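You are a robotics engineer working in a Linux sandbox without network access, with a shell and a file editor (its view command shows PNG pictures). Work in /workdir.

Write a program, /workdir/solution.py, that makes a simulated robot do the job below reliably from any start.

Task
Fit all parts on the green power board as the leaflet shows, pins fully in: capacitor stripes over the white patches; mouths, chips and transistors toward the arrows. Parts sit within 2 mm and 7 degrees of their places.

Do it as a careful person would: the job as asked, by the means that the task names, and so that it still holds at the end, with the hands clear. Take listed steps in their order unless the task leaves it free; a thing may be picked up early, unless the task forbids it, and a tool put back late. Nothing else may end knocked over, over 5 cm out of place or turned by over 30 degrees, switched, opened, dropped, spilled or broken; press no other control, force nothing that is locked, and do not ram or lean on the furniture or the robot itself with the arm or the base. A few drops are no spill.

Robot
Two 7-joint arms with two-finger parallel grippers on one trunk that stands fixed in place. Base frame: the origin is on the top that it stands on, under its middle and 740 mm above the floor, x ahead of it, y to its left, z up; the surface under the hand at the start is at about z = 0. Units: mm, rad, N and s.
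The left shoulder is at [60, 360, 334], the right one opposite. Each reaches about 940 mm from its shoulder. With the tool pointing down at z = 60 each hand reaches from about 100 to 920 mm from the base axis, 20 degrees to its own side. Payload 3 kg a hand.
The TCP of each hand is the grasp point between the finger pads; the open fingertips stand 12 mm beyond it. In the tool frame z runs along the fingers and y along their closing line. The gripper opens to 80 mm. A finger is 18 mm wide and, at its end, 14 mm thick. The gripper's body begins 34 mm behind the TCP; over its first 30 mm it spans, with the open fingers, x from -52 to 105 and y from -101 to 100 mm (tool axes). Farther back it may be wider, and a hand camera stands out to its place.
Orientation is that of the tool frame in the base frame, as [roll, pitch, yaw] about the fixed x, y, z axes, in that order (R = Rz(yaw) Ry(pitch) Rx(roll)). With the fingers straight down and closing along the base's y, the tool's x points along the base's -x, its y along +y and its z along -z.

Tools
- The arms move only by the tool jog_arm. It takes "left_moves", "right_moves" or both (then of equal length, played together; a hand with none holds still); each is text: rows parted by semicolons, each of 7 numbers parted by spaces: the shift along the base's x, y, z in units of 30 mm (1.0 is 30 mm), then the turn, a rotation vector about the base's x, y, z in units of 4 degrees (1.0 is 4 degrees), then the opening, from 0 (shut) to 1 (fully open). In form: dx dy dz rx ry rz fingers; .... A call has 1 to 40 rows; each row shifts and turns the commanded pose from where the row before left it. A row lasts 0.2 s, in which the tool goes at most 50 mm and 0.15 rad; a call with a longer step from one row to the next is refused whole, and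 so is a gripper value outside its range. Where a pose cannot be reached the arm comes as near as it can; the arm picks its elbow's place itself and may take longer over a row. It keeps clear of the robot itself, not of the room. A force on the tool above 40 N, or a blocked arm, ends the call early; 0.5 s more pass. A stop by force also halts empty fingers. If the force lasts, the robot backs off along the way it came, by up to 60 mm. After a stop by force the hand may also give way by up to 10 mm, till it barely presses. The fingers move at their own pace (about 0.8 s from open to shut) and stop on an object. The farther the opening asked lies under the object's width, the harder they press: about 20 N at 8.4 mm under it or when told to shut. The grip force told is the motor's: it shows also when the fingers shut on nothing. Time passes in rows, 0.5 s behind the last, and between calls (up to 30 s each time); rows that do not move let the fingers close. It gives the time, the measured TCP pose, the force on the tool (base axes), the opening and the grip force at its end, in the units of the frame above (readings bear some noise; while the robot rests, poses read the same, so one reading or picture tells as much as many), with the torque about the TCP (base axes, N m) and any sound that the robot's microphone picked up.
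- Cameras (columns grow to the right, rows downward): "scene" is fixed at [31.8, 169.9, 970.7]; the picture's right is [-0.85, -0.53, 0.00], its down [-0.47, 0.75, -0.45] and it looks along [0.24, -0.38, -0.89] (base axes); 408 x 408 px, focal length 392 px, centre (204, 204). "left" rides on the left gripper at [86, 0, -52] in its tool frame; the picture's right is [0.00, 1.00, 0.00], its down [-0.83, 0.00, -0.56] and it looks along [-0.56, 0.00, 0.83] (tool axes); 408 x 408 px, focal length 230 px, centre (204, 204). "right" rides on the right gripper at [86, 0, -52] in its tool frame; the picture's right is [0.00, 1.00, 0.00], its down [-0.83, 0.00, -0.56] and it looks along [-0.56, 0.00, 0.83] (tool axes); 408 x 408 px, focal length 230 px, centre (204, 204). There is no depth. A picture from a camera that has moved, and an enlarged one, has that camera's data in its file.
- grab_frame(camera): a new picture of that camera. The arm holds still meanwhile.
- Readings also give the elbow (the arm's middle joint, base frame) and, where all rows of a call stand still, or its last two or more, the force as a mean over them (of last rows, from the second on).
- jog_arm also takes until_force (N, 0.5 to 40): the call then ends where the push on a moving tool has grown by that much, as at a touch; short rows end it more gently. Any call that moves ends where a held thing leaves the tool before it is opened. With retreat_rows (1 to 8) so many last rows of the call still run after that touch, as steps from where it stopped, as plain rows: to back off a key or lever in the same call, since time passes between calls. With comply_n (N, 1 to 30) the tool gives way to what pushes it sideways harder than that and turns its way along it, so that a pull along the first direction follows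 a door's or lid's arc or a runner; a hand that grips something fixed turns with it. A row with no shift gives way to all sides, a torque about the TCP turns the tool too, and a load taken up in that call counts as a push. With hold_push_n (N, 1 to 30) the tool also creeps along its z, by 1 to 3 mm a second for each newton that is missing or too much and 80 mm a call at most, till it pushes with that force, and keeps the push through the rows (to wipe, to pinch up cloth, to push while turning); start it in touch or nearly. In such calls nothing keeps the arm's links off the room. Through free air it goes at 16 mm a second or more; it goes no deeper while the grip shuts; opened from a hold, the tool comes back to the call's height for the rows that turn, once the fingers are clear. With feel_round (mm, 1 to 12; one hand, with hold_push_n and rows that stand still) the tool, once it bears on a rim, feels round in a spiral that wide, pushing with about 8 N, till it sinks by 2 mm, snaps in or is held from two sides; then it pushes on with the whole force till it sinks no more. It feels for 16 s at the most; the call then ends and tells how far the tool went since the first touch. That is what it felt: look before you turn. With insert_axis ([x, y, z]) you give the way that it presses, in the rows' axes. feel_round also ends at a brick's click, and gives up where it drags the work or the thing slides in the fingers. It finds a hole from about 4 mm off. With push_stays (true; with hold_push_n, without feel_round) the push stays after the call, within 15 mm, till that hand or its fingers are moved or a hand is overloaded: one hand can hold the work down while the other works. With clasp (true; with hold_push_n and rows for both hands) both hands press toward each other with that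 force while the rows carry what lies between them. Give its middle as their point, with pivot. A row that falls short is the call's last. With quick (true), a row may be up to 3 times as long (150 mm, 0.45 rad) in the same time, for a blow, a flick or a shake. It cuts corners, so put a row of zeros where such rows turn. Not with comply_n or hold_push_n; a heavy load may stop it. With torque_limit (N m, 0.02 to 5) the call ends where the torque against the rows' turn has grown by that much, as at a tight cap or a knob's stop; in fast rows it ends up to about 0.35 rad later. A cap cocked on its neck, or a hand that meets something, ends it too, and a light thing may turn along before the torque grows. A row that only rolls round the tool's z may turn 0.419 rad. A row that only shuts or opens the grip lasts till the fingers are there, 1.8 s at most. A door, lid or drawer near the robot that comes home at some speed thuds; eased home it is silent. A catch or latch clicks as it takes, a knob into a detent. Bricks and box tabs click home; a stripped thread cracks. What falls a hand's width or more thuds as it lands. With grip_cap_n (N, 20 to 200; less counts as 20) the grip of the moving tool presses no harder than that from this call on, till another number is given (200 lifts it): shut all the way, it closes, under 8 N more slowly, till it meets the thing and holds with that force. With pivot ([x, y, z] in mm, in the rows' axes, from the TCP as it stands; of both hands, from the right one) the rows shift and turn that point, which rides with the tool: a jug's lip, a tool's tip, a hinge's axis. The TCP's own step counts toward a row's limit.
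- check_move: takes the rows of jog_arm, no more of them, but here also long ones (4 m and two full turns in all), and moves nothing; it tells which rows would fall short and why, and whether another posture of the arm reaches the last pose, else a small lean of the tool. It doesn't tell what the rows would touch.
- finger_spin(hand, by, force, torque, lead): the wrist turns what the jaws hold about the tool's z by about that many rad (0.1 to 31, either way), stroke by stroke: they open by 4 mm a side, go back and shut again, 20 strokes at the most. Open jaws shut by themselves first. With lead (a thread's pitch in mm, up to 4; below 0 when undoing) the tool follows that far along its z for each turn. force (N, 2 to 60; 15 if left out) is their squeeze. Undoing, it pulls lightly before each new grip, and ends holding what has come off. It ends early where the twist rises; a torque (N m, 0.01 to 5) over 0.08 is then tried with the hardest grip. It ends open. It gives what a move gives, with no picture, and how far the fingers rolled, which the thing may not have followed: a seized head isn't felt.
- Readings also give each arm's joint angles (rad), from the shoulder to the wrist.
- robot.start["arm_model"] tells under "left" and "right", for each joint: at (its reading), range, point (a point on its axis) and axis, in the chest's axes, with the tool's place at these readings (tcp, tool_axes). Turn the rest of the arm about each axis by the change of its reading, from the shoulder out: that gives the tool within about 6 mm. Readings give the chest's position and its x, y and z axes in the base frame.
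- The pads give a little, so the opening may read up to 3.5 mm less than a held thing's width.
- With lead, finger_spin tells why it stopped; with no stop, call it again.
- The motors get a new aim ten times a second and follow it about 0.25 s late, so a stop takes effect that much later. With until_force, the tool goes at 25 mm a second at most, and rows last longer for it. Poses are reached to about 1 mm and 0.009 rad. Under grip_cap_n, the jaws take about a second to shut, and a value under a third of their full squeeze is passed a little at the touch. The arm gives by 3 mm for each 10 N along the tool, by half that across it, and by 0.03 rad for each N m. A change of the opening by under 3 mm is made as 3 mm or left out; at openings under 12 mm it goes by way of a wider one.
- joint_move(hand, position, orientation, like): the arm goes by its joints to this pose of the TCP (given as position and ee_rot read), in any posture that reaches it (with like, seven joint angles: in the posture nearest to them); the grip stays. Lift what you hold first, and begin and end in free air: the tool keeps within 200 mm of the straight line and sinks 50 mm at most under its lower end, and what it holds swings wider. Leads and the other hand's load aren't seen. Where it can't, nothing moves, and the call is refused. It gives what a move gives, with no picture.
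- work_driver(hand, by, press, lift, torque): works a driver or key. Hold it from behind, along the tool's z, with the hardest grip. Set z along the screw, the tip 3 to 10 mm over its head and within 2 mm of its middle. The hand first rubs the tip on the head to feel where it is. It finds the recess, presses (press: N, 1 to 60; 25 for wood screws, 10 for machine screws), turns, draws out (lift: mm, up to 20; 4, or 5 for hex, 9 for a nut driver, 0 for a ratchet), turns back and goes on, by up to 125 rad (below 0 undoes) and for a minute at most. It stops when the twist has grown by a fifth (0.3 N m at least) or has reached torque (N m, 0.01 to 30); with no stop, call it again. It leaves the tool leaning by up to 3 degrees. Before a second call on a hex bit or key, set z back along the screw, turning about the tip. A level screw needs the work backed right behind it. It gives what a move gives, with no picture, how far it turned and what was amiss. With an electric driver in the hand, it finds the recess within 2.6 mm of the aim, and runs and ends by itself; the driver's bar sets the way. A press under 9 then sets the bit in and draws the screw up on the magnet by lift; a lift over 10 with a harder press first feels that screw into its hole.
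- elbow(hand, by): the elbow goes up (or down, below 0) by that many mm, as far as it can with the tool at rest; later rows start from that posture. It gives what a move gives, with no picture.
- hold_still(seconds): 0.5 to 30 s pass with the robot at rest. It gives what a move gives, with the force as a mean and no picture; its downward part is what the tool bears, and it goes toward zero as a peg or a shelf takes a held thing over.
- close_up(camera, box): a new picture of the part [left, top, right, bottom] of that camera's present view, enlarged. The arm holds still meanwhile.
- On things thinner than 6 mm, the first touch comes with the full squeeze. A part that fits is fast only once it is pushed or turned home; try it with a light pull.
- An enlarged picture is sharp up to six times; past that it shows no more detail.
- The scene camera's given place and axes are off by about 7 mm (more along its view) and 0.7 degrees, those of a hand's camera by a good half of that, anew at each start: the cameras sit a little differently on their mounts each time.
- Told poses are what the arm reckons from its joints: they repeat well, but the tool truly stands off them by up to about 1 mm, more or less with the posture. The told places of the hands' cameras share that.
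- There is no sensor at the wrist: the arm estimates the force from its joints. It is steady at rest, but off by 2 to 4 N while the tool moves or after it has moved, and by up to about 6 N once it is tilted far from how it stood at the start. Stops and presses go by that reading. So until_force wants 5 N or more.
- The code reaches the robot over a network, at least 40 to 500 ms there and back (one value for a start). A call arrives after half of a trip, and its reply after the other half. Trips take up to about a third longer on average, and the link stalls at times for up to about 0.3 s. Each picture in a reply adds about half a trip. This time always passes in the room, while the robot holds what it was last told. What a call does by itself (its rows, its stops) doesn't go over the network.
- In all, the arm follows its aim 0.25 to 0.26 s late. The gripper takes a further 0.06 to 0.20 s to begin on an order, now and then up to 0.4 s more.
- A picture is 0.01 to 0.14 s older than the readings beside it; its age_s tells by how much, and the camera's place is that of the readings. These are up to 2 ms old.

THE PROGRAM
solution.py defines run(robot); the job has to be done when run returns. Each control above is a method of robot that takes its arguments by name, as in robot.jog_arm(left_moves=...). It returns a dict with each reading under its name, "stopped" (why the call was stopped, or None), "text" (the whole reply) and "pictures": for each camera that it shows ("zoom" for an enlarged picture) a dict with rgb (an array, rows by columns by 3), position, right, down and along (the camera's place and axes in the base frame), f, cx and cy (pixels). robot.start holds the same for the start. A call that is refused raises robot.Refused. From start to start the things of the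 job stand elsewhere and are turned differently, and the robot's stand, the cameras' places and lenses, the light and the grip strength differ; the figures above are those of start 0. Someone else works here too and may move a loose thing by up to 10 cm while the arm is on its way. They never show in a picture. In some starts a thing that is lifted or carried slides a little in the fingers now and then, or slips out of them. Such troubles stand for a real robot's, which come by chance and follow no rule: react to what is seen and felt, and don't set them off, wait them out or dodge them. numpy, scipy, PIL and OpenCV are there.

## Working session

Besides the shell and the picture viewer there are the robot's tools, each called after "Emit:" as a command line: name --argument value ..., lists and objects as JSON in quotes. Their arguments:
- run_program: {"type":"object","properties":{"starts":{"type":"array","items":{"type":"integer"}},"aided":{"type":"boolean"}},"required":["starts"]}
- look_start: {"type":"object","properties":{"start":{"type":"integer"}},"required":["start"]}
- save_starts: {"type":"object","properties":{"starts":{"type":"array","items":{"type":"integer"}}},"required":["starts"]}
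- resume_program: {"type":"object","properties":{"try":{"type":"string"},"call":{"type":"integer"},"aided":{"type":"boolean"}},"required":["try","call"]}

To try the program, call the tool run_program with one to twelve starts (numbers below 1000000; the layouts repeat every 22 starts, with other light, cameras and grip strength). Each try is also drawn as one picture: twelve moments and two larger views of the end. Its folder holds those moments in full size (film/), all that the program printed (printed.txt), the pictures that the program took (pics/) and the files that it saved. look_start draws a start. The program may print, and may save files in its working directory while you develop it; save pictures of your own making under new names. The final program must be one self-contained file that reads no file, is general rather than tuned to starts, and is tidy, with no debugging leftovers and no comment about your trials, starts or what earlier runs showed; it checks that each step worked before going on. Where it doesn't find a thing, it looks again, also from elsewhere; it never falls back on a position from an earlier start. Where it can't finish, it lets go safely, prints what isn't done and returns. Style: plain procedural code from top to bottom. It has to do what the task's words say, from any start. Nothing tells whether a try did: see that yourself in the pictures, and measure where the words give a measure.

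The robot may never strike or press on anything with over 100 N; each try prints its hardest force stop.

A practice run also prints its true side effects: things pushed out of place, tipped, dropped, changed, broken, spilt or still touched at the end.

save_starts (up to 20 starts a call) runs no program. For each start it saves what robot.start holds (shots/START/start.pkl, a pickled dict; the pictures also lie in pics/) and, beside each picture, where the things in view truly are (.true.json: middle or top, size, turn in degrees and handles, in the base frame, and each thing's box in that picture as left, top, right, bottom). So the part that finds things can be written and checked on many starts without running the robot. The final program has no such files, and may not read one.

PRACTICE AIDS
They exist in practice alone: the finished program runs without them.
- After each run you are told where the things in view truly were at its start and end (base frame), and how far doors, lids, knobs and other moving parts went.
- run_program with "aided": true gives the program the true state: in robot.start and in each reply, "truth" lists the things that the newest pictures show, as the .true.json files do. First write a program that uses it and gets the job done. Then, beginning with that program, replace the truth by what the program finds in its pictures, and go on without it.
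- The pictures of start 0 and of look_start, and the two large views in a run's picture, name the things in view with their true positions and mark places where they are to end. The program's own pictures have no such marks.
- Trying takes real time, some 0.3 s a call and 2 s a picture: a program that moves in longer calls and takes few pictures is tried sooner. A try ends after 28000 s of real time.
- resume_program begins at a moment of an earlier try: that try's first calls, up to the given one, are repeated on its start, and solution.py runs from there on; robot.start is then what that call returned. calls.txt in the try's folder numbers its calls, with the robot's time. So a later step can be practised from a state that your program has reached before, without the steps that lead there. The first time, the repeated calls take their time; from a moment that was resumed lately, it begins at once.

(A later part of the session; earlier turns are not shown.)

Emit:
run_program --starts '[0,1,4,8,9,10,11,12,14,17,18,19]' --aided true

```text
start 0: the program ran to its end; ended at 395 s after 181 calls; force stops 0; side effects: none; picture: runs/030_start0/film.png
truly, at the start (base frame, mm): fuse holder middle [494.0, -488.0, 6.0], turned 4.0 degrees; yellow film capacitor middle [496.0, -360.0, 6.0], turned 97.0 degrees; yellow film capacitor middle [88.0, -196.0, 6.0], turned 30.0 degrees; blue relay middle [503.0, 39.0, 7.0], turned -52.0 degrees; green terminal middle [164.0, 80.0, 7.0], turned 70.0 degrees; orange terminal middle [222.0, -332.0, 7.0], turned 40.0 degrees; drum inductor middle [540.0, -577.0, 9.0], turned 44.0 degrees; drum inductor middle [184.0, -426.0, 9.0], turned -37.0 degrees; small capacitor middle [214.0, -791.0, 8.0],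 turned -111.0 degrees; small capacitor middle [183.0, -217.0, 8.0], turned 68.0 degrees; small capacitor middle [417.0, -277.0, 8.0], turned -106.0 degrees; small capacitor middle [414.0, 62.0, 8.0], turned -179.0 degrees; ring choke middle [222.0, -182.0, 17.0], turned -169.0 degrees; large transformer middle [189.0, -752.0, 18.0], turned -99.0 degrees; large capacitor middle [520.0, -97.0, 12.0], turned 110.0 degrees; large capacitor middle [188.0, -670.0, 13.0], turned 22.0 degrees
truly, at the end (base frame, mm): fuse holder middle [494.0, -488.0, 6.0], turned 4.0 degrees; yellow film capacitor middle [496.0, -360.0, 6.0], turned 97.0 degrees; yellow film capacitor middle [88.0, -196.0, 6.0], turned 30.0 degrees; blue relay middle [503.0, 39.0, 7.0], turned -52.0 degrees; green terminal middle [164.0, 80.0, 7.0], turned 70.0 degrees; orange terminal middle [222.0, -332.0, 7.0], turned 40.0 degrees; drum inductor middle [540.0, -577.0, 9.0], turned 44.0 degrees; drum inductor middle [184.0, -426.0, 9.0], turned -37.0 degrees; small capacitor middle [214.0, -791.0, 8.0], turned -111.0 degrees; small capacitor middle [183.0, -217.0, 8.0], turned 68.0 degrees; small capacitor middle [417.0, -277.0, 8.0], turned -106.0 degrees; small capacitor middle [414.0, 62.0, 8.0], turned -179.0 degrees; ring choke middle [222.0, -182.0, 17.0], turned -169.0 degrees; large transformer middle [189.0, -752.0, 18.0], turned -99.0 degrees; red control card middle [272.0, -240.0, 36.0], turned -90.0 degrees; large capacitor middle [520.0, -97.0, 12.0], turned 110.0 degrees
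fitted [12] cpu 137

start 1: the program ran to its end; ended at 632 s after 186 calls; force stops 0; side effects: none; picture: runs/030_start1/film.png
truly, at the start (base frame, mm): fuse holder middle [462.0, -142.0, 6.0], turned -82.0 degrees; yellow film capacitor middle [176.0, -71.0, 6.0], turned 144.0 degrees; yellow film capacitor middle [149.0, 61.0, 6.0], turned 151.0 degrees; blue relay middle [158.0, 225.0, 13.0], turned -58.0 degrees; green terminal middle [392.0, 117.0, 7.0], turned -167.0 degrees; orange terminal middle [435.0, -67.0, 7.0], turned 48.0 degrees; drum inductor middle [382.0, -443.0, 9.0], turned 110.0 degrees; small capacitor middle [532.0, -347.0, 8.0], turned 125.0 degrees; small capacitor middle [561.0, 256.0, 8.0], turned 87.0 degrees; small capacitor middle [492.0, 80.0, 8.0], turned 5.0 degrees; small capacitor middle [640.0, 230.0, 8.0], turned 134.0 degrees; ring choke middle [546.0, 203.0, 17.0], turned 143.0 degrees; red control card middle [474.0, -5.0, 4.0], turned 137.0 degrees; large capacitor middle [187.0, 154.0, 12.0], turned 88.0 degrees; large capacitor middle [511.0, -143.0, 13.0], turned -31.0 degrees; heat sink middle [341.0, 370.0, 7.0], turned 163.0 degrees
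truly, at the end (base frame, mm): fuse holder middle [462.0, -142.0, 6.0], turned -82.0 degrees; yellow film capacitor middle [176.0, -71.0, 6.0], turned 144.0 degrees; yellow film capacitor middle [149.0, 61.0, 6.0], turned 151.0 degrees; blue relay middle [158.0, 225.0, 13.0], turned -58.0 degrees; green terminal middle [392.0, 117.0, 7.0], turned -167.0 degrees; orange terminal middle [435.0, -67.0, 7.0], turned 48.0 degrees; drum inductor middle [307.0, -516.0, 9.0], turned -115.0 degrees; drum inductor middle [382.0, -443.0, 9.0], turned 110.0 degrees; small capacitor middle [532.0, -347.0, 8.0], turned 125.0 degrees; small capacitor middle [635.0, 281.0, 8.0], turned -49.0 degrees; small capacitor middle [492.0, 80.0, 8.0], turned 5.0 degrees; small capacitor middle [663.0, 283.0, 8.0], turned 37.0 degrees; ring choke middle [439.0, 60.0, 17.0], turned 143.0 degrees; large transformer middle [268.0, -442.0, 19.0], turned -134.0 degrees; red control card middle [474.0, -5.0, 4.0], turned 137.0 degrees; large capacitor middle [187.0, 154.0, 12.0], turned 88.0 degrees
fitted [] cpu 363

start 4: the program ran to its end; ended at 398 s after 162 calls; force stops 0; side effects: none; picture: runs/030_start4/film.png
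truly, at the start (base frame, mm): fuse holder middle [265.0, -494.0, 15.0], turned 112.0 degrees; yellow film capacitor middle [168.0, -129.0, 6.0], turned -38.0 degrees; yellow film capacitor middle [496.0, 246.0, 6.0], turned 34.0 degrees; blue relay middle [446.0, 174.0, 17.0], turned -113.0 degrees; green terminal middle [330.0, 271.0, 7.0], turned -14.0 degrees; orange terminal middle [312.0, -306.0, 7.0], turned 179.0 degrees; drum inductor middle [445.0, -184.0, 9.0], turned -166.0 degrees; drum inductor middle [605.0, -396.0, 9.0], turned -1.0 degrees; small capacitor middle [480.0, -559.0, 8.0], turned 14.0 degrees; small capacitor middle [136.0, 227.0, 8.0], turned -82.0 degrees; small capacitor middle [145.0, 82.0, 8.0], turned 7.0 degrees; ring choke middle [139.0, 149.0, 17.0], turned 88.0 degrees; large transformer middle [489.0, -283.0, 18.0], turned 152.0 degrees; red control card middle [320.0, -531.0, 10.0], turned -76.0 degrees; large capacitor middle [267.0, 11.0, 20.0], turned 73.0 degrees; large capacitor middle [503.0, -220.0, 13.0], turned -77.0 degrees
truly, at the end (base frame, mm): fuse holder middle [265.0, -494.0, 15.0], turned 112.0 degrees; yellow film capacitor middle [168.0, -129.0, 6.0], turned -38.0 degrees; yellow film capacitor middle [496.0, 246.0, 6.0], turned 34.0 degrees; blue relay middle [446.0, 174.0, 17.0], turned -113.0 degrees; green terminal middle [330.0, 271.0, 7.0], turned -14.0 degrees; orange terminal middle [312.0, -306.0, 7.0], turned 179.0 degrees; drum inductor middle [272.0, -218.0, 31.0], turned 90.0 degrees; drum inductor middle [524.0, 230.0, 9.0], turned 20.0 degrees; small capacitor middle [480.0, -559.0, 8.0], turned 14.0 degrees; small capacitor middle [136.0, 227.0, 8.0], turned -82.0 degrees; small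 capacitor middle [404.0, -44.0, 15.0], turned 22.0 degrees; small capacitor middle [145.0, 82.0, 8.0], turned 7.0 degrees; ring choke middle [139.0, 149.0, 17.0], turned 88.0 degrees; large transformer middle [489.0, -283.0, 18.0], turned 152.0 degrees; red control card middle [320.0, -531.0, 10.0], turned -76.0 degrees; large capacitor middle [267.0, 11.0, 20.0], turned 73.0 degrees
fitted [6] cpu 106

start 8: the program ran to its end; ended at 446 s after 207 calls; force stops 0; side effects: none; picture: runs/030_start8/film.png
truly, at the start (base frame, mm): fuse holder middle [442.0, -253.0, 6.0], turned 52.0 degrees; yellow film capacitor middle [210.0, -116.0, 6.0], turned -7.0 degrees; yellow film capacitor middle [447.0, -155.0, 6.0], turned 168.0 degrees; blue relay middle [354.0, 165.0, 13.0], turned -166.0 degrees; green terminal middle [176.0, 189.0, 7.0], turned 135.0 degrees; orange terminal middle [170.0, -265.0, 7.0], turned -74.0 degrees; drum inductor middle [592.0, -514.0, 9.0], turned -76.0 degrees; drum inductor middle [490.0, -229.0, 9.0], turned -133.0 degrees; small capacitor middle [486.0, -310.0, 8.0], turned -107.0 degrees; small capacitor middle [502.0, 91.0, 8.0], turned 170.0 degrees; small capacitor middle [83.0, -78.0, 8.0], turned -99.0 degrees; small capacitor middle [570.0, 16.0, 8.0], turned -148.0 degrees; ring choke middle [160.0, 19.0, 17.0], turned 121.0 degrees; large transformer middle [519.0, -372.0, 18.0], turned 75.0 degrees; red control card middle [262.0, -677.0, 4.0], turned -66.0 degrees; large capacitor middle [226.0, -278.0, 20.0], turned -10.0 degrees
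truly, at the end (base frame, mm): fuse holder middle [442.0, -253.0, 6.0], turned 52.0 degrees; yellow film capacitor middle [210.0, -116.0, 6.0], turned -7.0 degrees; yellow film capacitor middle [500.0, -191.0, 6.0], turned 169.0 degrees; blue relay middle [354.0, 165.0, 13.0], turned -166.0 degrees; green terminal middle [176.0, 189.0, 7.0], turned 135.0 degrees; orange terminal middle [272.0, -352.0, 30.0], turned 0.0 degrees; drum inductor middle [592.0, -514.0, 9.0], turned -76.0 degrees; drum inductor middle [490.0, -229.0, 9.0], turned -133.0 degrees; small capacitor middle [486.0, -310.0, 8.0], turned -107.0 degrees; small capacitor middle [502.0, 91.0, 8.0], turned 170.0 degrees; small capacitor middle [83.0, -78.0, 8.0], turned -99.0 degrees; small capacitor middle [272.0, -182.0, 32.0], turned -89.0 degrees; ring choke middle [160.0, 19.0, 17.0], turned 121.0 degrees; large transformer middle [519.0, -372.0, 18.0], turned 75.0 degrees; red control card middle [262.0, -677.0, 4.0], turned -66.0 degrees; large capacitor middle [226.0, -278.0, 20.0], turned -10.0 degrees
fitted [4, 8] cpu 86

start 9: the program ran to its end; ended at 434 s after 183 calls; force stops 0; side effects: none; picture: runs/030_start9/film.png
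truly, at the start (base frame, mm): fuse holder middle [314.0, -105.0, 6.0], turned -134.0 degrees; yellow film capacitor middle [440.0, 198.0, 6.0], turned 143.0 degrees; yellow film capacitor middle [506.0, 125.0, 6.0], turned 118.0 degrees; blue relay middle [142.0, 462.0, 13.0], turned -61.0 degrees; orange terminal middle [621.0, -174.0, 7.0], turned -115.0 degrees; drum inductor middle [462.0, -16.0, 9.0], turned -43.0 degrees; drum inductor middle [483.0, 154.0, 9.0], turned -92.0 degrees; small capacitor middle [339.0, -390.0, 8.0], turned 14.0 degrees; small capacitor middle [187.0, 219.0, 8.0], turned -81.0 degrees; small capacitor middle [210.0, 338.0, 8.0], turned -89.0 degrees; small capacitor middle [509.0, 496.0, 8.0], turned 141.0 degrees; ring choke middle [450.0, 84.0, 17.0], turned 5.0 degrees; red control card middle [549.0, -216.0, 4.0], turned -78.0 degrees; large capacitor middle [549.0, 321.0, 13.0], turned 125.0 degrees; large capacitor middle [535.0, 23.0, 13.0], turned -60.0 degrees; heat sink middle [210.0, 111.0, 7.0], turned 178.0 degrees
truly, at the end (base frame, mm): fuse holder middle [314.0, -105.0, 6.0], turned -134.0 degrees; yellow film capacitor middle [440.0, 198.0, 6.0], turned 143.0 degrees; yellow film capacitor middle [506.0, 125.0, 6.0], turned 118.0 degrees; blue relay middle [142.0, 462.0, 13.0], turned -61.0 degrees; orange terminal middle [621.0, -174.0, 7.0], turned -115.0 degrees; drum inductor middle [462.0, -16.0, 9.0], turned -43.0 degrees; drum inductor middle [483.0, 154.0, 9.0], turned -92.0 degrees; small capacitor middle [272.0, 118.0, 32.0], turned -90.0 degrees; small capacitor middle [187.0, 219.0, 8.0], turned -81.0 degrees; small capacitor middle [210.0, 338.0, 8.0], turned -89.0 degrees; small capacitor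 middle [547.0, 244.0, 8.0], turned -40.0 degrees; ring choke middle [450.0, 84.0, 17.0], turned 5.0 degrees; large transformer middle [101.0, -77.0, 18.0], turned -120.0 degrees; red control card middle [549.0, -216.0, 4.0], turned -78.0 degrees; large capacitor middle [549.0, 321.0, 13.0], turned 125.0 degrees; large capacitor middle [535.0, 23.0, 13.0], turned -60.0 degrees
fitted [8] cpu 162

start 10: the program ran to its end; ended at 378 s after 186 calls; force stops 0; side effects: none; picture: runs/030_start10/film.png
truly, at the start (base frame, mm): fuse holder middle [412.0, -339.0, 9.0], turned 44.0 degrees; yellow film capacitor middle [156.0, -225.0, 6.0], turned -3.0 degrees; yellow film capacitor middle [436.0, -190.0, 6.0], turned -162.0 degrees; blue relay middle [381.0, -60.0, 16.0], turned -152.0 degrees; green terminal middle [122.0, -105.0, 7.0], turned 134.0 degrees; orange terminal middle [396.0, -502.0, 16.0], turned -85.0 degrees; drum inductor middle [295.0, -394.0, 12.0], turned -168.0 degrees; drum inductor middle [518.0, -502.0, 9.0], turned -42.0 degrees; small capacitor middle [453.0, -270.0, 8.0], turned 12.0 degrees; small capacitor middle [521.0, 47.0, 8.0], turned -162.0 degrees; small capacitor middle [509.0, -270.0, 8.0], turned -47.0 degrees; small capacitor middle [501.0, 14.0, 8.0], turned -87.0 degrees; ring choke middle [527.0, -135.0, 17.0], turned 163.0 degrees; large transformer middle [182.0, -409.0, 18.0], turned 90.0 degrees; large capacitor middle [176.0, -188.0, 13.0], turned 41.0 degrees; large capacitor middle [187.0, -235.0, 13.0], turned -37.0 degrees
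truly, at the end (base frame, mm): fuse holder middle [412.0, -339.0, 9.0], turned 44.0 degrees; yellow film capacitor middle [370.0, -226.0, 30.0], turned 91.0 degrees; yellow film capacitor middle [436.0, -190.0, 6.0], turned -162.0 degrees; blue relay middle [381.0, -60.0, 16.0], turned -152.0 degrees; green terminal middle [122.0, -105.0, 7.0], turned 134.0 degrees; orange terminal middle [396.0, -502.0, 16.0], turned -85.0 degrees; drum inductor middle [273.0, -318.0, 31.0], turned 90.0 degrees; drum inductor middle [518.0, -502.0, 9.0], turned -42.0 degrees; small capacitor middle [453.0, -270.0, 8.0], turned 12.0 degrees; small capacitor middle [521.0, 47.0, 8.0], turned -162.0 degrees; small capacitor middle [509.0, -270.0, 8.0], turned -47.0 degrees; small capacitor middle [501.0, 14.0, 8.0], turned -87.0 degrees; ring choke middle [527.0, -135.0, 17.0], turned 163.0 degrees; large transformer middle [182.0, -409.0, 18.0], turned 90.0 degrees; red control card middle [80.0, -498.0, 4.0], turned 78.0 degrees; large capacitor middle [176.0, -188.0, 13.0], turned 41.0 degrees
fitted [1, 6] cpu 90

start 11: the program ran to its end; ended at 412 s after 202 calls; force stops 0; side effects: none; picture: runs/030_start11/film.png
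truly, at the start (base frame, mm): fuse holder middle [513.0, -512.0, 6.0], turned 73.0 degrees; yellow film capacitor middle [165.0, 134.0, 6.0], turned -86.0 degrees; yellow film capacitor middle [147.0, -250.0, 6.0], turned -40.0 degrees; blue relay middle [499.0, -124.0, 13.0], turned -145.0 degrees; green terminal middle [93.0, 108.0, 7.0], turned 54.0 degrees; orange terminal middle [196.0, -351.0, 7.0], turned -100.0 degrees; drum inductor middle [223.0, -374.0, 9.0], turned 50.0 degrees; drum inductor middle [445.0, -373.0, 9.0], turned 110.0 degrees; small capacitor middle [422.0, -643.0, 8.0], turned 0.0 degrees; small capacitor middle [464.0, -181.0, 8.0], turned 114.0 degrees; small capacitor middle [413.0, -115.0, 8.0], turned -122.0 degrees; small capacitor middle [199.0, -112.0, 8.0], turned 66.0 degrees; ring choke middle [176.0, -182.0, 17.0], turned -43.0 degrees; red control card middle [582.0, -463.0, 4.0], turned 94.0 degrees; large capacitor middle [137.0, -127.0, 13.0], turned 175.0 degrees; large capacitor middle [474.0, -382.0, 13.0], turned 166.0 degrees
truly, at the end (base frame, mm): fuse holder middle [513.0, -512.0, 6.0], turned 73.0 degrees; yellow film capacitor middle [165.0, 134.0, 6.0], turned -86.0 degrees; yellow film capacitor middle [147.0, -250.0, 6.0], turned -40.0 degrees; blue relay middle [499.0, -124.0, 13.0], turned -145.0 degrees; green terminal middle [93.0, 108.0, 7.0], turned 54.0 degrees; orange terminal middle [273.0, -352.0, 30.0], turned 0.0 degrees; drum inductor middle [223.0, -374.0, 9.0], turned 50.0 degrees; drum inductor middle [445.0, -373.0, 9.0], turned 110.0 degrees; small capacitor middle [422.0, -643.0, 8.0], turned 0.0 degrees; small capacitor middle [464.0, -181.0, 8.0], turned 114.0 degrees; small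 capacitor middle [413.0, -115.0, 8.0], turned -122.0 degrees; small capacitor middle [199.0, -112.0, 8.0], turned 66.0 degrees; ring choke middle [176.0, -182.0, 17.0], turned -43.0 degrees; large transformer middle [149.0, -622.0, 18.0], turned 164.0 degrees; red control card middle [582.0, -463.0, 4.0], turned 94.0 degrees; large capacitor middle [137.0, -127.0, 13.0], turned 175.0 degrees
fitted [4, 17] cpu 80

start 12: the program ran to its end; ended at 606 s after 289 calls; force stops 0; side effects: none; picture: runs/030_start12/film.png
truly, at the start (base frame, mm): fuse holder middle [399.0, -208.0, 6.0], turned -172.0 degrees; yellow film capacitor middle [398.0, 128.0, 6.0], turned 3.0 degrees; yellow film capacitor middle [450.0, 17.0, 6.0], turned 100.0 degrees; blue relay middle [189.0, 125.0, 13.0], turned 30.0 degrees; green terminal middle [203.0, 265.0, 7.0], turned -149.0 degrees; orange terminal middle [223.0, -87.0, 7.0], turned -114.0 degrees; drum inductor middle [513.0, -292.0, 9.0], turned -164.0 degrees; drum inductor middle [79.0, -232.0, 9.0], turned 53.0 degrees; small capacitor middle [457.0, -131.0, 8.0], turned -14.0 degrees; small capacitor middle [314.0, 122.0, 8.0], turned -177.0 degrees; small capacitor middle [498.0, 332.0, 8.0], turned -154.0 degrees; small capacitor middle [426.0, 91.0, 8.0], turned 27.0 degrees; ring choke middle [504.0, 52.0, 17.0], turned 34.0 degrees; large transformer middle [187.0, -205.0, 18.0], turned -96.0 degrees; red control card middle [215.0, 31.0, 4.0], turned -157.0 degrees; large capacitor middle [570.0, 262.0, 13.0], turned 55.0 degrees
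truly, at the end (base frame, mm): fuse holder middle [399.0, -208.0, 6.0], turned -172.0 degrees; yellow film capacitor middle [398.0, 128.0, 6.0], turned 3.0 degrees; yellow film capacitor middle [450.0, 17.0, 6.0], turned 100.0 degrees; blue relay middle [189.0, 125.0, 13.0], turned 30.0 degrees; green terminal middle [203.0, 265.0, 7.0], turned -149.0 degrees; orange terminal middle [223.0, -87.0, 7.0], turned -114.0 degrees; drum inductor middle [513.0, -292.0, 9.0], turned -164.0 degrees; drum inductor middle [272.0, -118.0, 31.0], turned 93.0 degrees; small capacitor middle [457.0, -131.0, 8.0], turned -14.0 degrees; small capacitor middle [314.0, 122.0, 8.0], turned -177.0 degrees; small capacitor middle [498.0, 332.0, 8.0], turned -154.0 degrees; small capacitor middle [426.0, 91.0, 8.0], turned 27.0 degrees; ring choke middle [504.0, 52.0, 17.0], turned 34.0 degrees; large transformer middle [187.0, -205.0, 18.0], turned -96.0 degrees; red control card middle [215.0, 31.0, 4.0], turned -157.0 degrees; large capacitor middle [320.0, 16.0, 38.0], turned -90.0 degrees
fitted [15, 6] cpu 143

start 14: the program ran to its end; ended at 787 s after 318 calls; force stops 0; side effects: none; picture: runs/030_start14/film.png
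truly, at the start (base frame, mm): fuse holder middle [242.0, -715.0, 6.0], turned -131.0 degrees; yellow film capacitor middle [120.0, -154.0, 6.0], turned 25.0 degrees; yellow film capacitor middle [515.0, -243.0, 6.0], turned 46.0 degrees; blue relay middle [165.0, -101.0, 13.0], turned -91.0 degrees; green terminal middle [457.0, -105.0, 7.0], turned 177.0 degrees; orange terminal middle [346.0, -407.0, 7.0], turned 89.0 degrees; drum inductor middle [318.0, -426.0, 17.0], turned 180.0 degrees; drum inductor middle [430.0, -386.0, 9.0], turned -40.0 degrees; small capacitor middle [430.0, -258.0, 8.0], turned -150.0 degrees; small capacitor middle [470.0, -59.0, 8.0], turned 178.0 degrees; small capacitor middle [151.0, -182.0, 8.0], turned 5.0 degrees; small capacitor middle [436.0, -164.0, 8.0], turned -128.0 degrees; ring choke middle [473.0, -180.0, 17.0], turned -144.0 degrees; large transformer middle [451.0, -636.0, 21.0], turned 30.0 degrees; large capacitor middle [73.0, -112.0, 13.0], turned -60.0 degrees; large capacitor middle [516.0, -584.0, 12.0], turned 83.0 degrees
truly, at the end (base frame, mm): fuse holder middle [242.0, -715.0, 6.0], turned -131.0 degrees; yellow film capacitor middle [120.0, -154.0, 6.0], turned 25.0 degrees; yellow film capacitor middle [515.0, -243.0, 6.0], turned 46.0 degrees; blue relay middle [165.0, -101.0, 13.0], turned -91.0 degrees; green terminal middle [457.0, -105.0, 7.0], turned 177.0 degrees; orange terminal middle [346.0, -407.0, 7.0], turned 89.0 degrees; drum inductor middle [318.0, -426.0, 17.0], turned 180.0 degrees; drum inductor middle [430.0, -386.0, 9.0], turned -40.0 degrees; small capacitor middle [430.0, -258.0, 8.0], turned -150.0 degrees; small capacitor middle [470.0, -59.0, 8.0], turned 178.0 degrees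; small capacitor middle [151.0, -182.0, 8.0], turned 5.0 degrees; small capacitor middle [436.0, -164.0, 8.0], turned -128.0 degrees; ring choke middle [473.0, -180.0, 17.0], turned -144.0 degrees; large transformer middle [517.0, -81.0, 18.0], turned 30.0 degrees; red control card middle [272.0, -140.0, 36.0], turned -90.0 degrees; large capacitor middle [73.0, -112.0, 13.0], turned -60.0 degrees
fitted [12, 15] cpu 432

start 17: the program ran to its end; ended at 748 s after 361 calls; force stops 0; side effects: none; picture: runs/030_start17/film.png
truly, at the start (base frame, mm): fuse holder middle [456.0, -86.0, 6.0], turned 6.0 degrees; yellow film capacitor middle [469.0, 199.0, 6.0], turned 117.0 degrees; yellow film capacitor middle [556.0, 344.0, 6.0], turned 57.0 degrees; blue relay middle [611.0, 325.0, 13.0], turned 79.0 degrees; green terminal middle [466.0, 127.0, 7.0], turned 71.0 degrees; orange terminal middle [505.0, -12.0, 7.0], turned -129.0 degrees; drum inductor middle [444.0, 13.0, 9.0], turned -140.0 degrees; small capacitor middle [529.0, 212.0, 8.0], turned -158.0 degrees; small capacitor middle [468.0, -58.0, 8.0], turned -29.0 degrees; small capacitor middle [262.0, 207.0, 15.0], turned -59.0 degrees; large transformer middle [106.0, -48.0, 18.0], turned -127.0 degrees; red control card middle [554.0, -189.0, 4.0], turned -77.0 degrees; large capacitor middle [376.0, 217.0, 13.0], turned 75.0 degrees; large capacitor middle [501.0, -80.0, 13.0], turned 115.0 degrees; heat sink middle [531.0, 260.0, 7.0], turned -46.0 degrees; heat sink middle [472.0, 47.0, 7.0], turned -85.0 degrees
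truly, at the end (base frame, mm): fuse holder middle [456.0, -86.0, 6.0], turned 6.0 degrees; yellow film capacitor middle [469.0, 199.0, 6.0], turned 117.0 degrees; yellow film capacitor middle [370.0, 74.0, 30.0], turned 90.0 degrees; blue relay middle [320.0, 160.0, 30.0], turned -90.0 degrees; green terminal middle [466.0, 127.0, 7.0], turned 71.0 degrees; orange terminal middle [505.0, -12.0, 7.0], turned -129.0 degrees; drum inductor middle [444.0, 13.0, 9.0], turned -140.0 degrees; drum inductor middle [378.0, -380.0, 9.0], turned -69.0 degrees; small capacitor middle [194.0, -47.0, 8.0], turned 74.0 degrees; small capacitor middle [272.0, 118.0, 32.0], turned -89.0 degrees; small capacitor middle [436.0, -248.0, 16.0], turned -176.0 degrees; small capacitor middle [501.0, 102.0, 8.0], turned -100.0 degrees; large transformer middle [106.0, -48.0, 18.0], turned -127.0 degrees; red control card middle [554.0, -189.0, 4.0], turned -77.0 degrees; large capacitor middle [376.0, 217.0, 13.0], turned 75.0 degrees; large capacitor middle [501.0, -80.0, 13.0], turned 115.0 degrees
fitted [0, 1, 8] cpu 163

start 18: the program ran to its end; ended at 298 s after 161 calls; force stops 0; side effects: none; picture: runs/030_start18/film.png
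truly, at the start (base frame, mm): fuse holder middle [104.0, -248.0, 6.0], turned 150.0 degrees; yellow film capacitor middle [575.0, 251.0, 6.0], turned 119.0 degrees; yellow film capacitor middle [485.0, 149.0, 6.0], turned 38.0 degrees; blue relay middle [431.0, 23.0, 13.0], turned -162.0 degrees; green terminal middle [493.0, 39.0, 7.0], turned -111.0 degrees; orange terminal middle [280.0, -207.0, 7.0], turned -9.0 degrees; drum inductor middle [514.0, -258.0, 9.0], turned 63.0 degrees; drum inductor middle [219.0, -469.0, 9.0], turned 107.0 degrees; small capacitor middle [487.0, -172.0, 8.0], turned 124.0 degrees; small capacitor middle [485.0, 116.0, 8.0], turned 147.0 degrees; small capacitor middle [197.0, 42.0, 8.0], turned -96.0 degrees; small capacitor middle [503.0, 190.0, 8.0], turned -161.0 degrees; ring choke middle [225.0, 144.0, 20.0], turned 29.0 degrees; large transformer middle [446.0, -159.0, 18.0], turned -79.0 degrees; red control card middle [238.0, -196.0, 20.0], turned 68.0 degrees; large capacitor middle [360.0, 125.0, 12.0], turned -179.0 degrees
truly, at the end (base frame, mm): fuse holder middle [104.0, -248.0, 6.0], turned 150.0 degrees; yellow film capacitor middle [370.0, -26.0, 30.0], turned 90.0 degrees; yellow film capacitor middle [485.0, 149.0, 6.0], turned 38.0 degrees; blue relay middle [431.0, 23.0, 13.0], turned -162.0 degrees; green terminal middle [493.0, 39.0, 7.0], turned -111.0 degrees; orange terminal middle [280.0, -207.0, 7.0], turned -9.0 degrees; drum inductor middle [514.0, -258.0, 9.0], turned 63.0 degrees; drum inductor middle [219.0, -469.0, 9.0], turned 107.0 degrees; small capacitor middle [487.0, -172.0, 8.0], turned 124.0 degrees; small capacitor middle [485.0, 116.0, 8.0], turned 147.0 degrees; small capacitor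 middle [197.0, 42.0, 8.0], turned -96.0 degrees; small capacitor middle [503.0, 190.0, 8.0], turned -161.0 degrees; ring choke middle [225.0, 144.0, 20.0], turned 29.0 degrees; large transformer middle [446.0, -159.0, 18.0], turned -79.0 degrees; red control card middle [238.0, -196.0, 20.0], turned 68.0 degrees; large capacitor middle [360.0, 125.0, 12.0], turned -179.0 degrees
fitted [1] cpu 70

start 19: the program ran to its end; ended at 704 s after 247 calls; force stops 0; side effects: none; picture: runs/030_start19/film.png
truly, at the start (base frame, mm): fuse holder middle [482.0, -225.0, 6.0], turned 26.0 degrees; yellow film capacitor middle [381.0, -51.0, 6.0], turned 111.0 degrees; yellow film capacitor middle [460.0, -159.0, 6.0], turned -108.0 degrees; blue relay middle [549.0, 0.0, 13.0], turned 106.0 degrees; green terminal middle [77.0, 171.0, 7.0], turned 67.0 degrees; drum inductor middle [466.0, -251.0, 9.0], turned 11.0 degrees; small capacitor middle [480.0, -334.0, 8.0], turned 27.0 degrees; small capacitor middle [381.0, -216.0, 8.0], turned -82.0 degrees; small capacitor middle [487.0, 13.0, 8.0], turned -59.0 degrees; small capacitor middle [231.0, 232.0, 8.0], turned 132.0 degrees; ring choke middle [117.0, -107.0, 17.0], turned -172.0 degrees; large transformer middle [41.0, -194.0, 18.0], turned 129.0 degrees; red control card middle [140.0, -216.0, 4.0], turned 19.0 degrees; large capacitor middle [162.0, -69.0, 13.0], turned 53.0 degrees; large capacitor middle [396.0, -598.0, 13.0], turned 126.0 degrees; heat sink middle [110.0, 86.0, 7.0], turned 123.0 degrees
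truly, at the end (base frame, mm): fuse holder middle [320.0, -127.0, 28.0], turned 90.0 degrees; yellow film capacitor middle [381.0, -51.0, 6.0], turned 111.0 degrees; yellow film capacitor middle [460.0, -159.0, 6.0], turned -108.0 degrees; blue relay middle [549.0, 0.0, 13.0], turned 106.0 degrees; green terminal middle [77.0, 171.0, 7.0], turned 67.0 degrees; drum inductor middle [466.0, -251.0, 9.0], turned 12.0 degrees; drum inductor middle [157.0, -573.0, 9.0], turned 92.0 degrees; small capacitor middle [480.0, -334.0, 8.0], turned 27.0 degrees; small capacitor middle [381.0, -216.0, 8.0], turned -82.0 degrees; small capacitor middle [487.0, 13.0, 8.0], turned -59.0 degrees; small capacitor middle [231.0, 232.0, 8.0], turned 132.0 degrees; ring choke middle [117.0, -107.0, 17.0], turned -172.0 degrees; large transformer middle [41.0, -194.0, 18.0], turned 129.0 degrees; red control card middle [140.0, -216.0, 4.0], turned 19.0 degrees; large capacitor middle [162.0, -69.0, 13.0], turned 53.0 degrees; large capacitor middle [396.0, -598.0, 13.0], turned 126.0 degrees
fitted [3] cpu 319
```

```bash
cd /workdir; grep -h -E "LAYOUT|RESULT|END|EXC" runs/030_start{0,1,4,8,9,10,11,12,14,17,18,19}/log.txt | cut -c1-150 | grep -v END; cat dev/l.py; sed -n '/LAYOUT/,$p' runs/030_start1/log.txt | cut -c1-170 | head -90
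```

```text
  47   81  LAYOUT 0 0.7719532312139896
 178  389  RESULT 12 True 308s examine8 push5 put_down1 travel1
  44   88  LAYOUT 1 4.498561040774925
 143  440  RESULT 8 False 352s examine17 push1 shift_bin1 make_room8 put_down2
 171  588  RESULT 8 False 148s examine14 make_room14
  45   97  LAYOUT 4 0.7383943248341469
 160  391  RESULT 6 True 294s examine3 put_down1 inspect2 LOST1 STOP1 travel1
  45   87  LAYOUT 8 4.692094457640548
 136  296  RESULT 4 True 209s examine2 put_down1
 203  440  RESULT 8 True 144s examine2 put_down1
  44   79  LAYOUT 9 2.960185686018782
 181  429  RESULT 8 True 350s examine10 push1 make_room2 put_down2 LOST1 STOP1 travel1
  46   82  LAYOUT 10 2.211515850077994
 114  225  RESULT 1 True 142s examine2 put_down1
 183  372  RESULT 6 True 147s examine2 put_down1
  46   80  LAYOUT 11 1.5344244439728398
 131  275  RESULT 4 True 195s examine3 push1 put_down1 travel1
 200  406  RESULT 17 True 131s examine2 put_down1
  44   91  LAYOUT 12 1.369193289745311
 128  319  RESULT 15 True 228s examine4 shift_bin1 put_down1
 281  586  RESULT 6 True 267s examine4 put_down1 LOST1 STOP1
  46   79  LAYOUT 14 2.179456627549238
 192  522  RESULT 12 True 443s examine12 push4 make_room2 put_down1 STOP2 travel21
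 312  779  RESULT 15 True 257s examine7 pry1 push1 make_room2 put_down2
  44   85  LAYOUT 17 3.5348004938672206
 142  330  RESULT 0 True 246s examine4 shift_bin1 inspect2 LOST1 STOP1 travel1
 207  443  RESULT 1 True 113s examine2 put_down1
 349  724  RESULT 8 True 280s examine4 put_down2 inspect2 LOST2 STOP2
  44   76  LAYOUT 18 1.6229107807144993
 153  281  RESULT 1 True 205s examine5 shift_bin1 put_down2
  49   81  LAYOUT 19 1.741366755028786
 172  582  RESULT 4 False 501s examine21 push14 travel3
 245  700  RESULT 3 True 118s examine2 put_down1
import sys,re,glob
# l.py run:part[:from:count] ...
for a in sys.argv[1:]:
    run,part,*r=a.split(':'); lo=int(r[0]) if r else 0; cnt=int(r[1]) if len(r)>1 else 30
    L=open(glob.glob('/workdir/runs/%s/log.txt'%(run if '_' in run else sorted(glob.glob('/workdir/runs/*_start'+run))[-1].split('/')[-1]))[0]).read().split('\n'); on=False; out=[]
    for l in L:
        if '===== ' in l: on=l.split('===== ')[1].split()[0]==part
        if not on or re.search(r'--- locate|own_fit|seating_grips|  meet |follow . True|SOUND|scan|LOST|has_slipped -> False|sight_place ->|foam_shift|inspect -> \{',l): continue
        if 'follow' in l and 'foam' not in l and ('joint 7' in l or l.rstrip().endswith(']')): continue
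        l=re.sub(r'^\s*(\d+)\s+\d+',r'\1',l); l=re.sub(r' +',' ',l)
        l=re.sub(r'examine <[^>]*> -> \[\[4 ','EX ',l); l=re.sub(r'\] pic\d+\]','',l); l=re.sub(r'(p\d+)-\d+',r'\1',l); l=re.sub(r'<[a-z ]+ (?=[-\d])','<',l)
        for x,y in (('choose_grip ->','G'),('look_again ->','LA'),('take_hold ->','TH'),('measure_held','MH'),('put_down -> None','PD'),('the commanded pose is now the measured one',''),('-> ',''),('stopped',''),('the held thing left the tool','LOST'),('False','F'),('True','T'),('hand over','HO'),('examine','EX'),('-0.0','0'),('0.0','0'),('pic','')): l=l.replace(x,y)
        l=re.sub(r'(\{\S+ \S+ \S+ c[\d.]+) [-\d.]+ [-\d.]+ ([-\d]+)\.?\d*',r'\1 z\2',l)
        l=l.strip()[:120]
        if out and re.sub(r'^\d+','',out[-1])==re.sub(r'^\d+','',l): continue
        out.append(l)
    print('##',a,len(out)); print(' | '.join(out[lo:lo+cnt]))
  44   88  LAYOUT 1 4.498561040774925
  44   88  ===== 8 small capacitor
  44   88  seating_grips 8 -> [1346 {l seat w16 c0.2 0.0 -0.0 15.0 sl0 cl30}]   
  44   88  --- locate small capacitor
  47  124  examine <small c 564 256 8 t90 s108 c0.81 e0.39 p0.04> -> [[4 <small c 564 255 8 t90 s154 c0.90 e0.43 p0.95>] pic18] T:d4 dz-0 t90 p18-18 
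  47  124  choose_grip -> None   cpu15
  47  124  --- locate small capacitor
  49  143  examine <small c 564 255 8 t90 s500 c1.00 e1.00 p0.00> -> [[4 <small c 564 255 8 t90 s155 c0.90 e0.44 p0.97>] pic19] T:d3 dz-0 t90 p19-19 
  49  143  choose_grip -> {l push w0+80 c7.2 -15.7 15.1 -73.1 sl78 cl-38}   cpu17
  56  178   follow l True M0.20 9 off [-0.5  1.  -0.3] F [2.0, -1.9, -0.4] 
  57  181   follow l True M0.26 14 off [-0.6  0.2  0.9] F [1.6, 3.4, 0.9] 
  58  183   follow l True M0.30  off [ 0.3 -0.2  0.2] F [2.5, 0.4, -1.2] 
  58  183  push (551 255 8) -> (572 234 8)   
  58  183  --- locate small capacitor
  62  187  examine <small c 585 234 8 t90 s500 c1.00 e1.00 p0.00> -> [[4 <small c 568 252 8 t91 s159 c0.88 e0.52 p0.85>] pic20] T:d3 dz-0 t90 p20-20 
  62  187  choose_grip -> None   cpu11
  63  203    follow l True M0.28  off [-0.6  0.4 -0.2] F [2.1, -0.7, 0.2] 
  67  212   follow l True M0.12 10 off [-0.4  0.2 -0.2] F [1.1, -0.6, 2.8] 
  69  216   follow l True M0.58 15 off [-0.3 -0.8  1.7] F [-0.4, -5.4, 4.1] 
  71  220   follow l True M0.21  off [-0.2  0.2  0.4] F [1.1, -0.6, 0.9] 
  71  220  shift_bin 0 44 -> None   
  71  220  --- locate small capacitor
  73  223  examine <small c 568 252 8 t91 s500 c1.00 e1.00 p0.00> -> [[4 <small c 568 252 8 t90 s154 c0.88 e0.45 p0.91>] pic21] T:d3 dz-0 t90 p21-21 
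  73  223  choose_grip -> {l moveR w31+10 c3.5 -6.7 -2.2 10.7 sl90 cl-160}   
  77  234  look_again -> None T:d76 dz-0 t90 p22-22 
  81  239   examine <ring ch 545 204 19 t5 s101 c0.54 e0.23 p0.00> -> [[4 <ring ch 545 204 19 t2 s123 c0.62 e0.40 p0.00>] pic23] T:d1 dz-1 t0 p23-23 
  81  239   choose_grip -> {l move w13+10 c4.0 0.0 -0.0 20.2 sl0 cl180}   
  86  250   look_again -> <ring ch 546 204 19 t2 s228 c0.52 e0.41 p0.00> T:d1 dz-0 t0 p24-24 
  86  250   choose_grip -> {l move w13+10 c4.0 0.0 -0.0 20.2 sl0 cl180}   
  89  257   take_hold -> True g11.6/79.9  
  95  267   put_down -> None   
  95  267  make_room (568 252 8) -> None  p23-24 
  95  267  --- locate small capacitor
  98  271  examine <small c 568 252 8 t90 s500 c1.00 e1.00 p0.00> -> [[4 <small c 637 291 16 t18 s68 c0.94 e0.53 p0.00>] pic25] T:d3 dz6 t90 p25-25 
  98  271  choose_grip -> None   
  98  271  --- locate small capacitor
 100  287  examine <small c 637 291 16 t18 s500 c1.00 e1.00 p0.00> -> [[4 <small c 637 290 8 t90 s161 c0.92 e0.46 p0.90>] pic26] T:d3 dz-0 t90 p26-26 
 100  287  choose_grip -> None   
 100  287  --- locate small capacitor
 102  296  examine <small c 637 290 8 t90 s500 c1.00 e1.00 p0.00> -> [[4 <small c 637 290 8 t90 s159 c0.91 e0.46 p0.86>] pic27] T:d3 dz-0 t90 p27-27 
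 102  296  choose_grip -> None   
 104  305   examine <small c 646 235 8 t90 s3 c0.71 e0.26 p0.00> -> [[4 <small c 642 231 8 t90 s161 c0.90 e0.49 p0.92>] pic28] T:d3 dz-0 t90 p28-28 
 104  305   choose_grip -> None   cpu19
 104  305  make_room (637 290 8) -> None  p28-28 cpu21
 104  305  --- locate small capacitor
 106  327  examine <small c 642 231 8 t90 s500 c1.00 e1.00 p0.00> -> [[4 <small c 642 231 8 t90 s152 c0.90 e0.42 p0.91>] pic29] T:d2 dz-0 t90 p29-29 
 106  327  choose_grip -> {l moveR w32+10 c4.9 -7.3 5.7 9.0 sl90 cl3}   
 112  340  look_again -> <small c 643 231 8 t90 s277 c0.81 e0.40 p0.90> T:d3 dz-0 t90 p30-30 
 112  340  choose_grip -> {l moveR w32+10 c4.9 -7.2 5.8 9.0 sl90 cl3}   
 118  358  take_hold -> True g27.5/79.9  
 127  374  put_down -> None   
 127  374  --- locate small capacitor
 130  377  examine <small c 500 -60 8 t90 s500 c1.00 e1.00 p0.00> -> None T:d66 dz-142 t96 p31-31 
 133  388  examine <small c 637 290 8 t90 s500 c1.00 e1.00 p0.00> -> [[4 <small c 637 290 8 t90 s163 c0.92 e0.46 p0.94>] pic32] T:d3 dz-0 t90 p32-32 
 133  388  choose_grip -> None   
 133  388  make_room (637 290 8) -> None   
 133  388  --- locate small capacitor
 135  398  examine <small c 637 290 8 t90 s500 c1.00 e1.00 p0.00> -> [[4 <small c 637 290 8 t90 s161 c0.90 e0.46 p0.94>] pic33] T:d3 dz-0 t90 p33-33 
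 135  398  choose_grip -> None   
 135  398  make_room (637 290 8) -> None   
 135  398  --- locate small capacitor
 137  409  examine <small c 637 290 8 t90 s500 c1.00 e1.00 p0.00> -> [[4 <small c 638 290 8 t90 s161 c0.91 e0.47 p0.94>] pic34] T:d3 dz-0 t90 p34-34 
 137  409  choose_grip -> None   
 137  409  make_room (638 290 8) -> None   
 137  409  --- locate small capacitor
 139  419  examine <small c 638 290 8 t90 s500 c1.00 e1.00 p0.00> -> [[4 <small c 637 290 8 t90 s159 c0.90 e0.45 p0.94>] pic35] T:d3 dz-0 t90 p35-35 
 139  419  choose_grip -> None   
 139  419  make_room (637 290 8) -> None   
 139  419  --- locate small capacitor
 141  429  examine <small c 637 290 8 t90 s500 c1.00 e1.00 p0.00> -> [[4 <small c 637 290 8 t90 s158 c0.90 e0.45 p0.89>] pic36] T:d3 dz-0 t90 p36-36 
 141  429  choose_grip -> None   
 141  429  make_room (637 290 8) -> None   
 141  429  --- locate small capacitor
 143  440  examine <small c 637 290 8 t90 s500 c1.00 e1.00 p0.00> -> [[4 <small c 637 290 8 t90 s160 c0.91 e0.46 p0.90>] pic37] T:d3 dz-0 t90 p37-37 
 143  440  choose_grip -> None   
 143  440  make_room (637 290 8) -> None   
 143  440  RESULT 8 False 352s examine17 push1 shift_bin1 make_room8 put_down2
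 143  440  ===== 8 small capacitor
 143  440  seating_grips 8 -> [1346 {l seat w16 c0.2 0.0 -0.0 15.0 sl0 cl30}]   
 143  440  --- locate small capacitor
 145  455  examine <small c 637 290 8 t90 s500 c1.00 e1.00 p0.00> -> [[4 <small c 637 290 8 t90 s158 c0.91 e0.45 p0.88>] pic38] T:d2 dz-0 t90 p38-38 
 145  455  choose_grip -> None   
 145  455  make_room (637 290 8) -> None   
 145  455  --- locate small capacitor
 147  465  examine <small c 637 290 8 t90 s500 c1.00 e1.00 p0.00> -> [[4 <small c 637 290 8 t90 s160 c0.91 e0.46 p0.90>] pic39] T:d2 dz-0 t90 p39-39 
 147  465  choose_grip -> None   
 147  465  make_room (637 290 8) -> None   
 147  465  --- locate small capacitor
 149  475  examine <small c 637 290 8 t90 s500 c1.00 e1.00 p0.00> -> [[4 <small c 637 290 8 t90 s158 c0.90 e0.45 p0.90>] pic40] T:d3 dz-0 t90 p40-40 
 149  475  choose_grip -> None   
```

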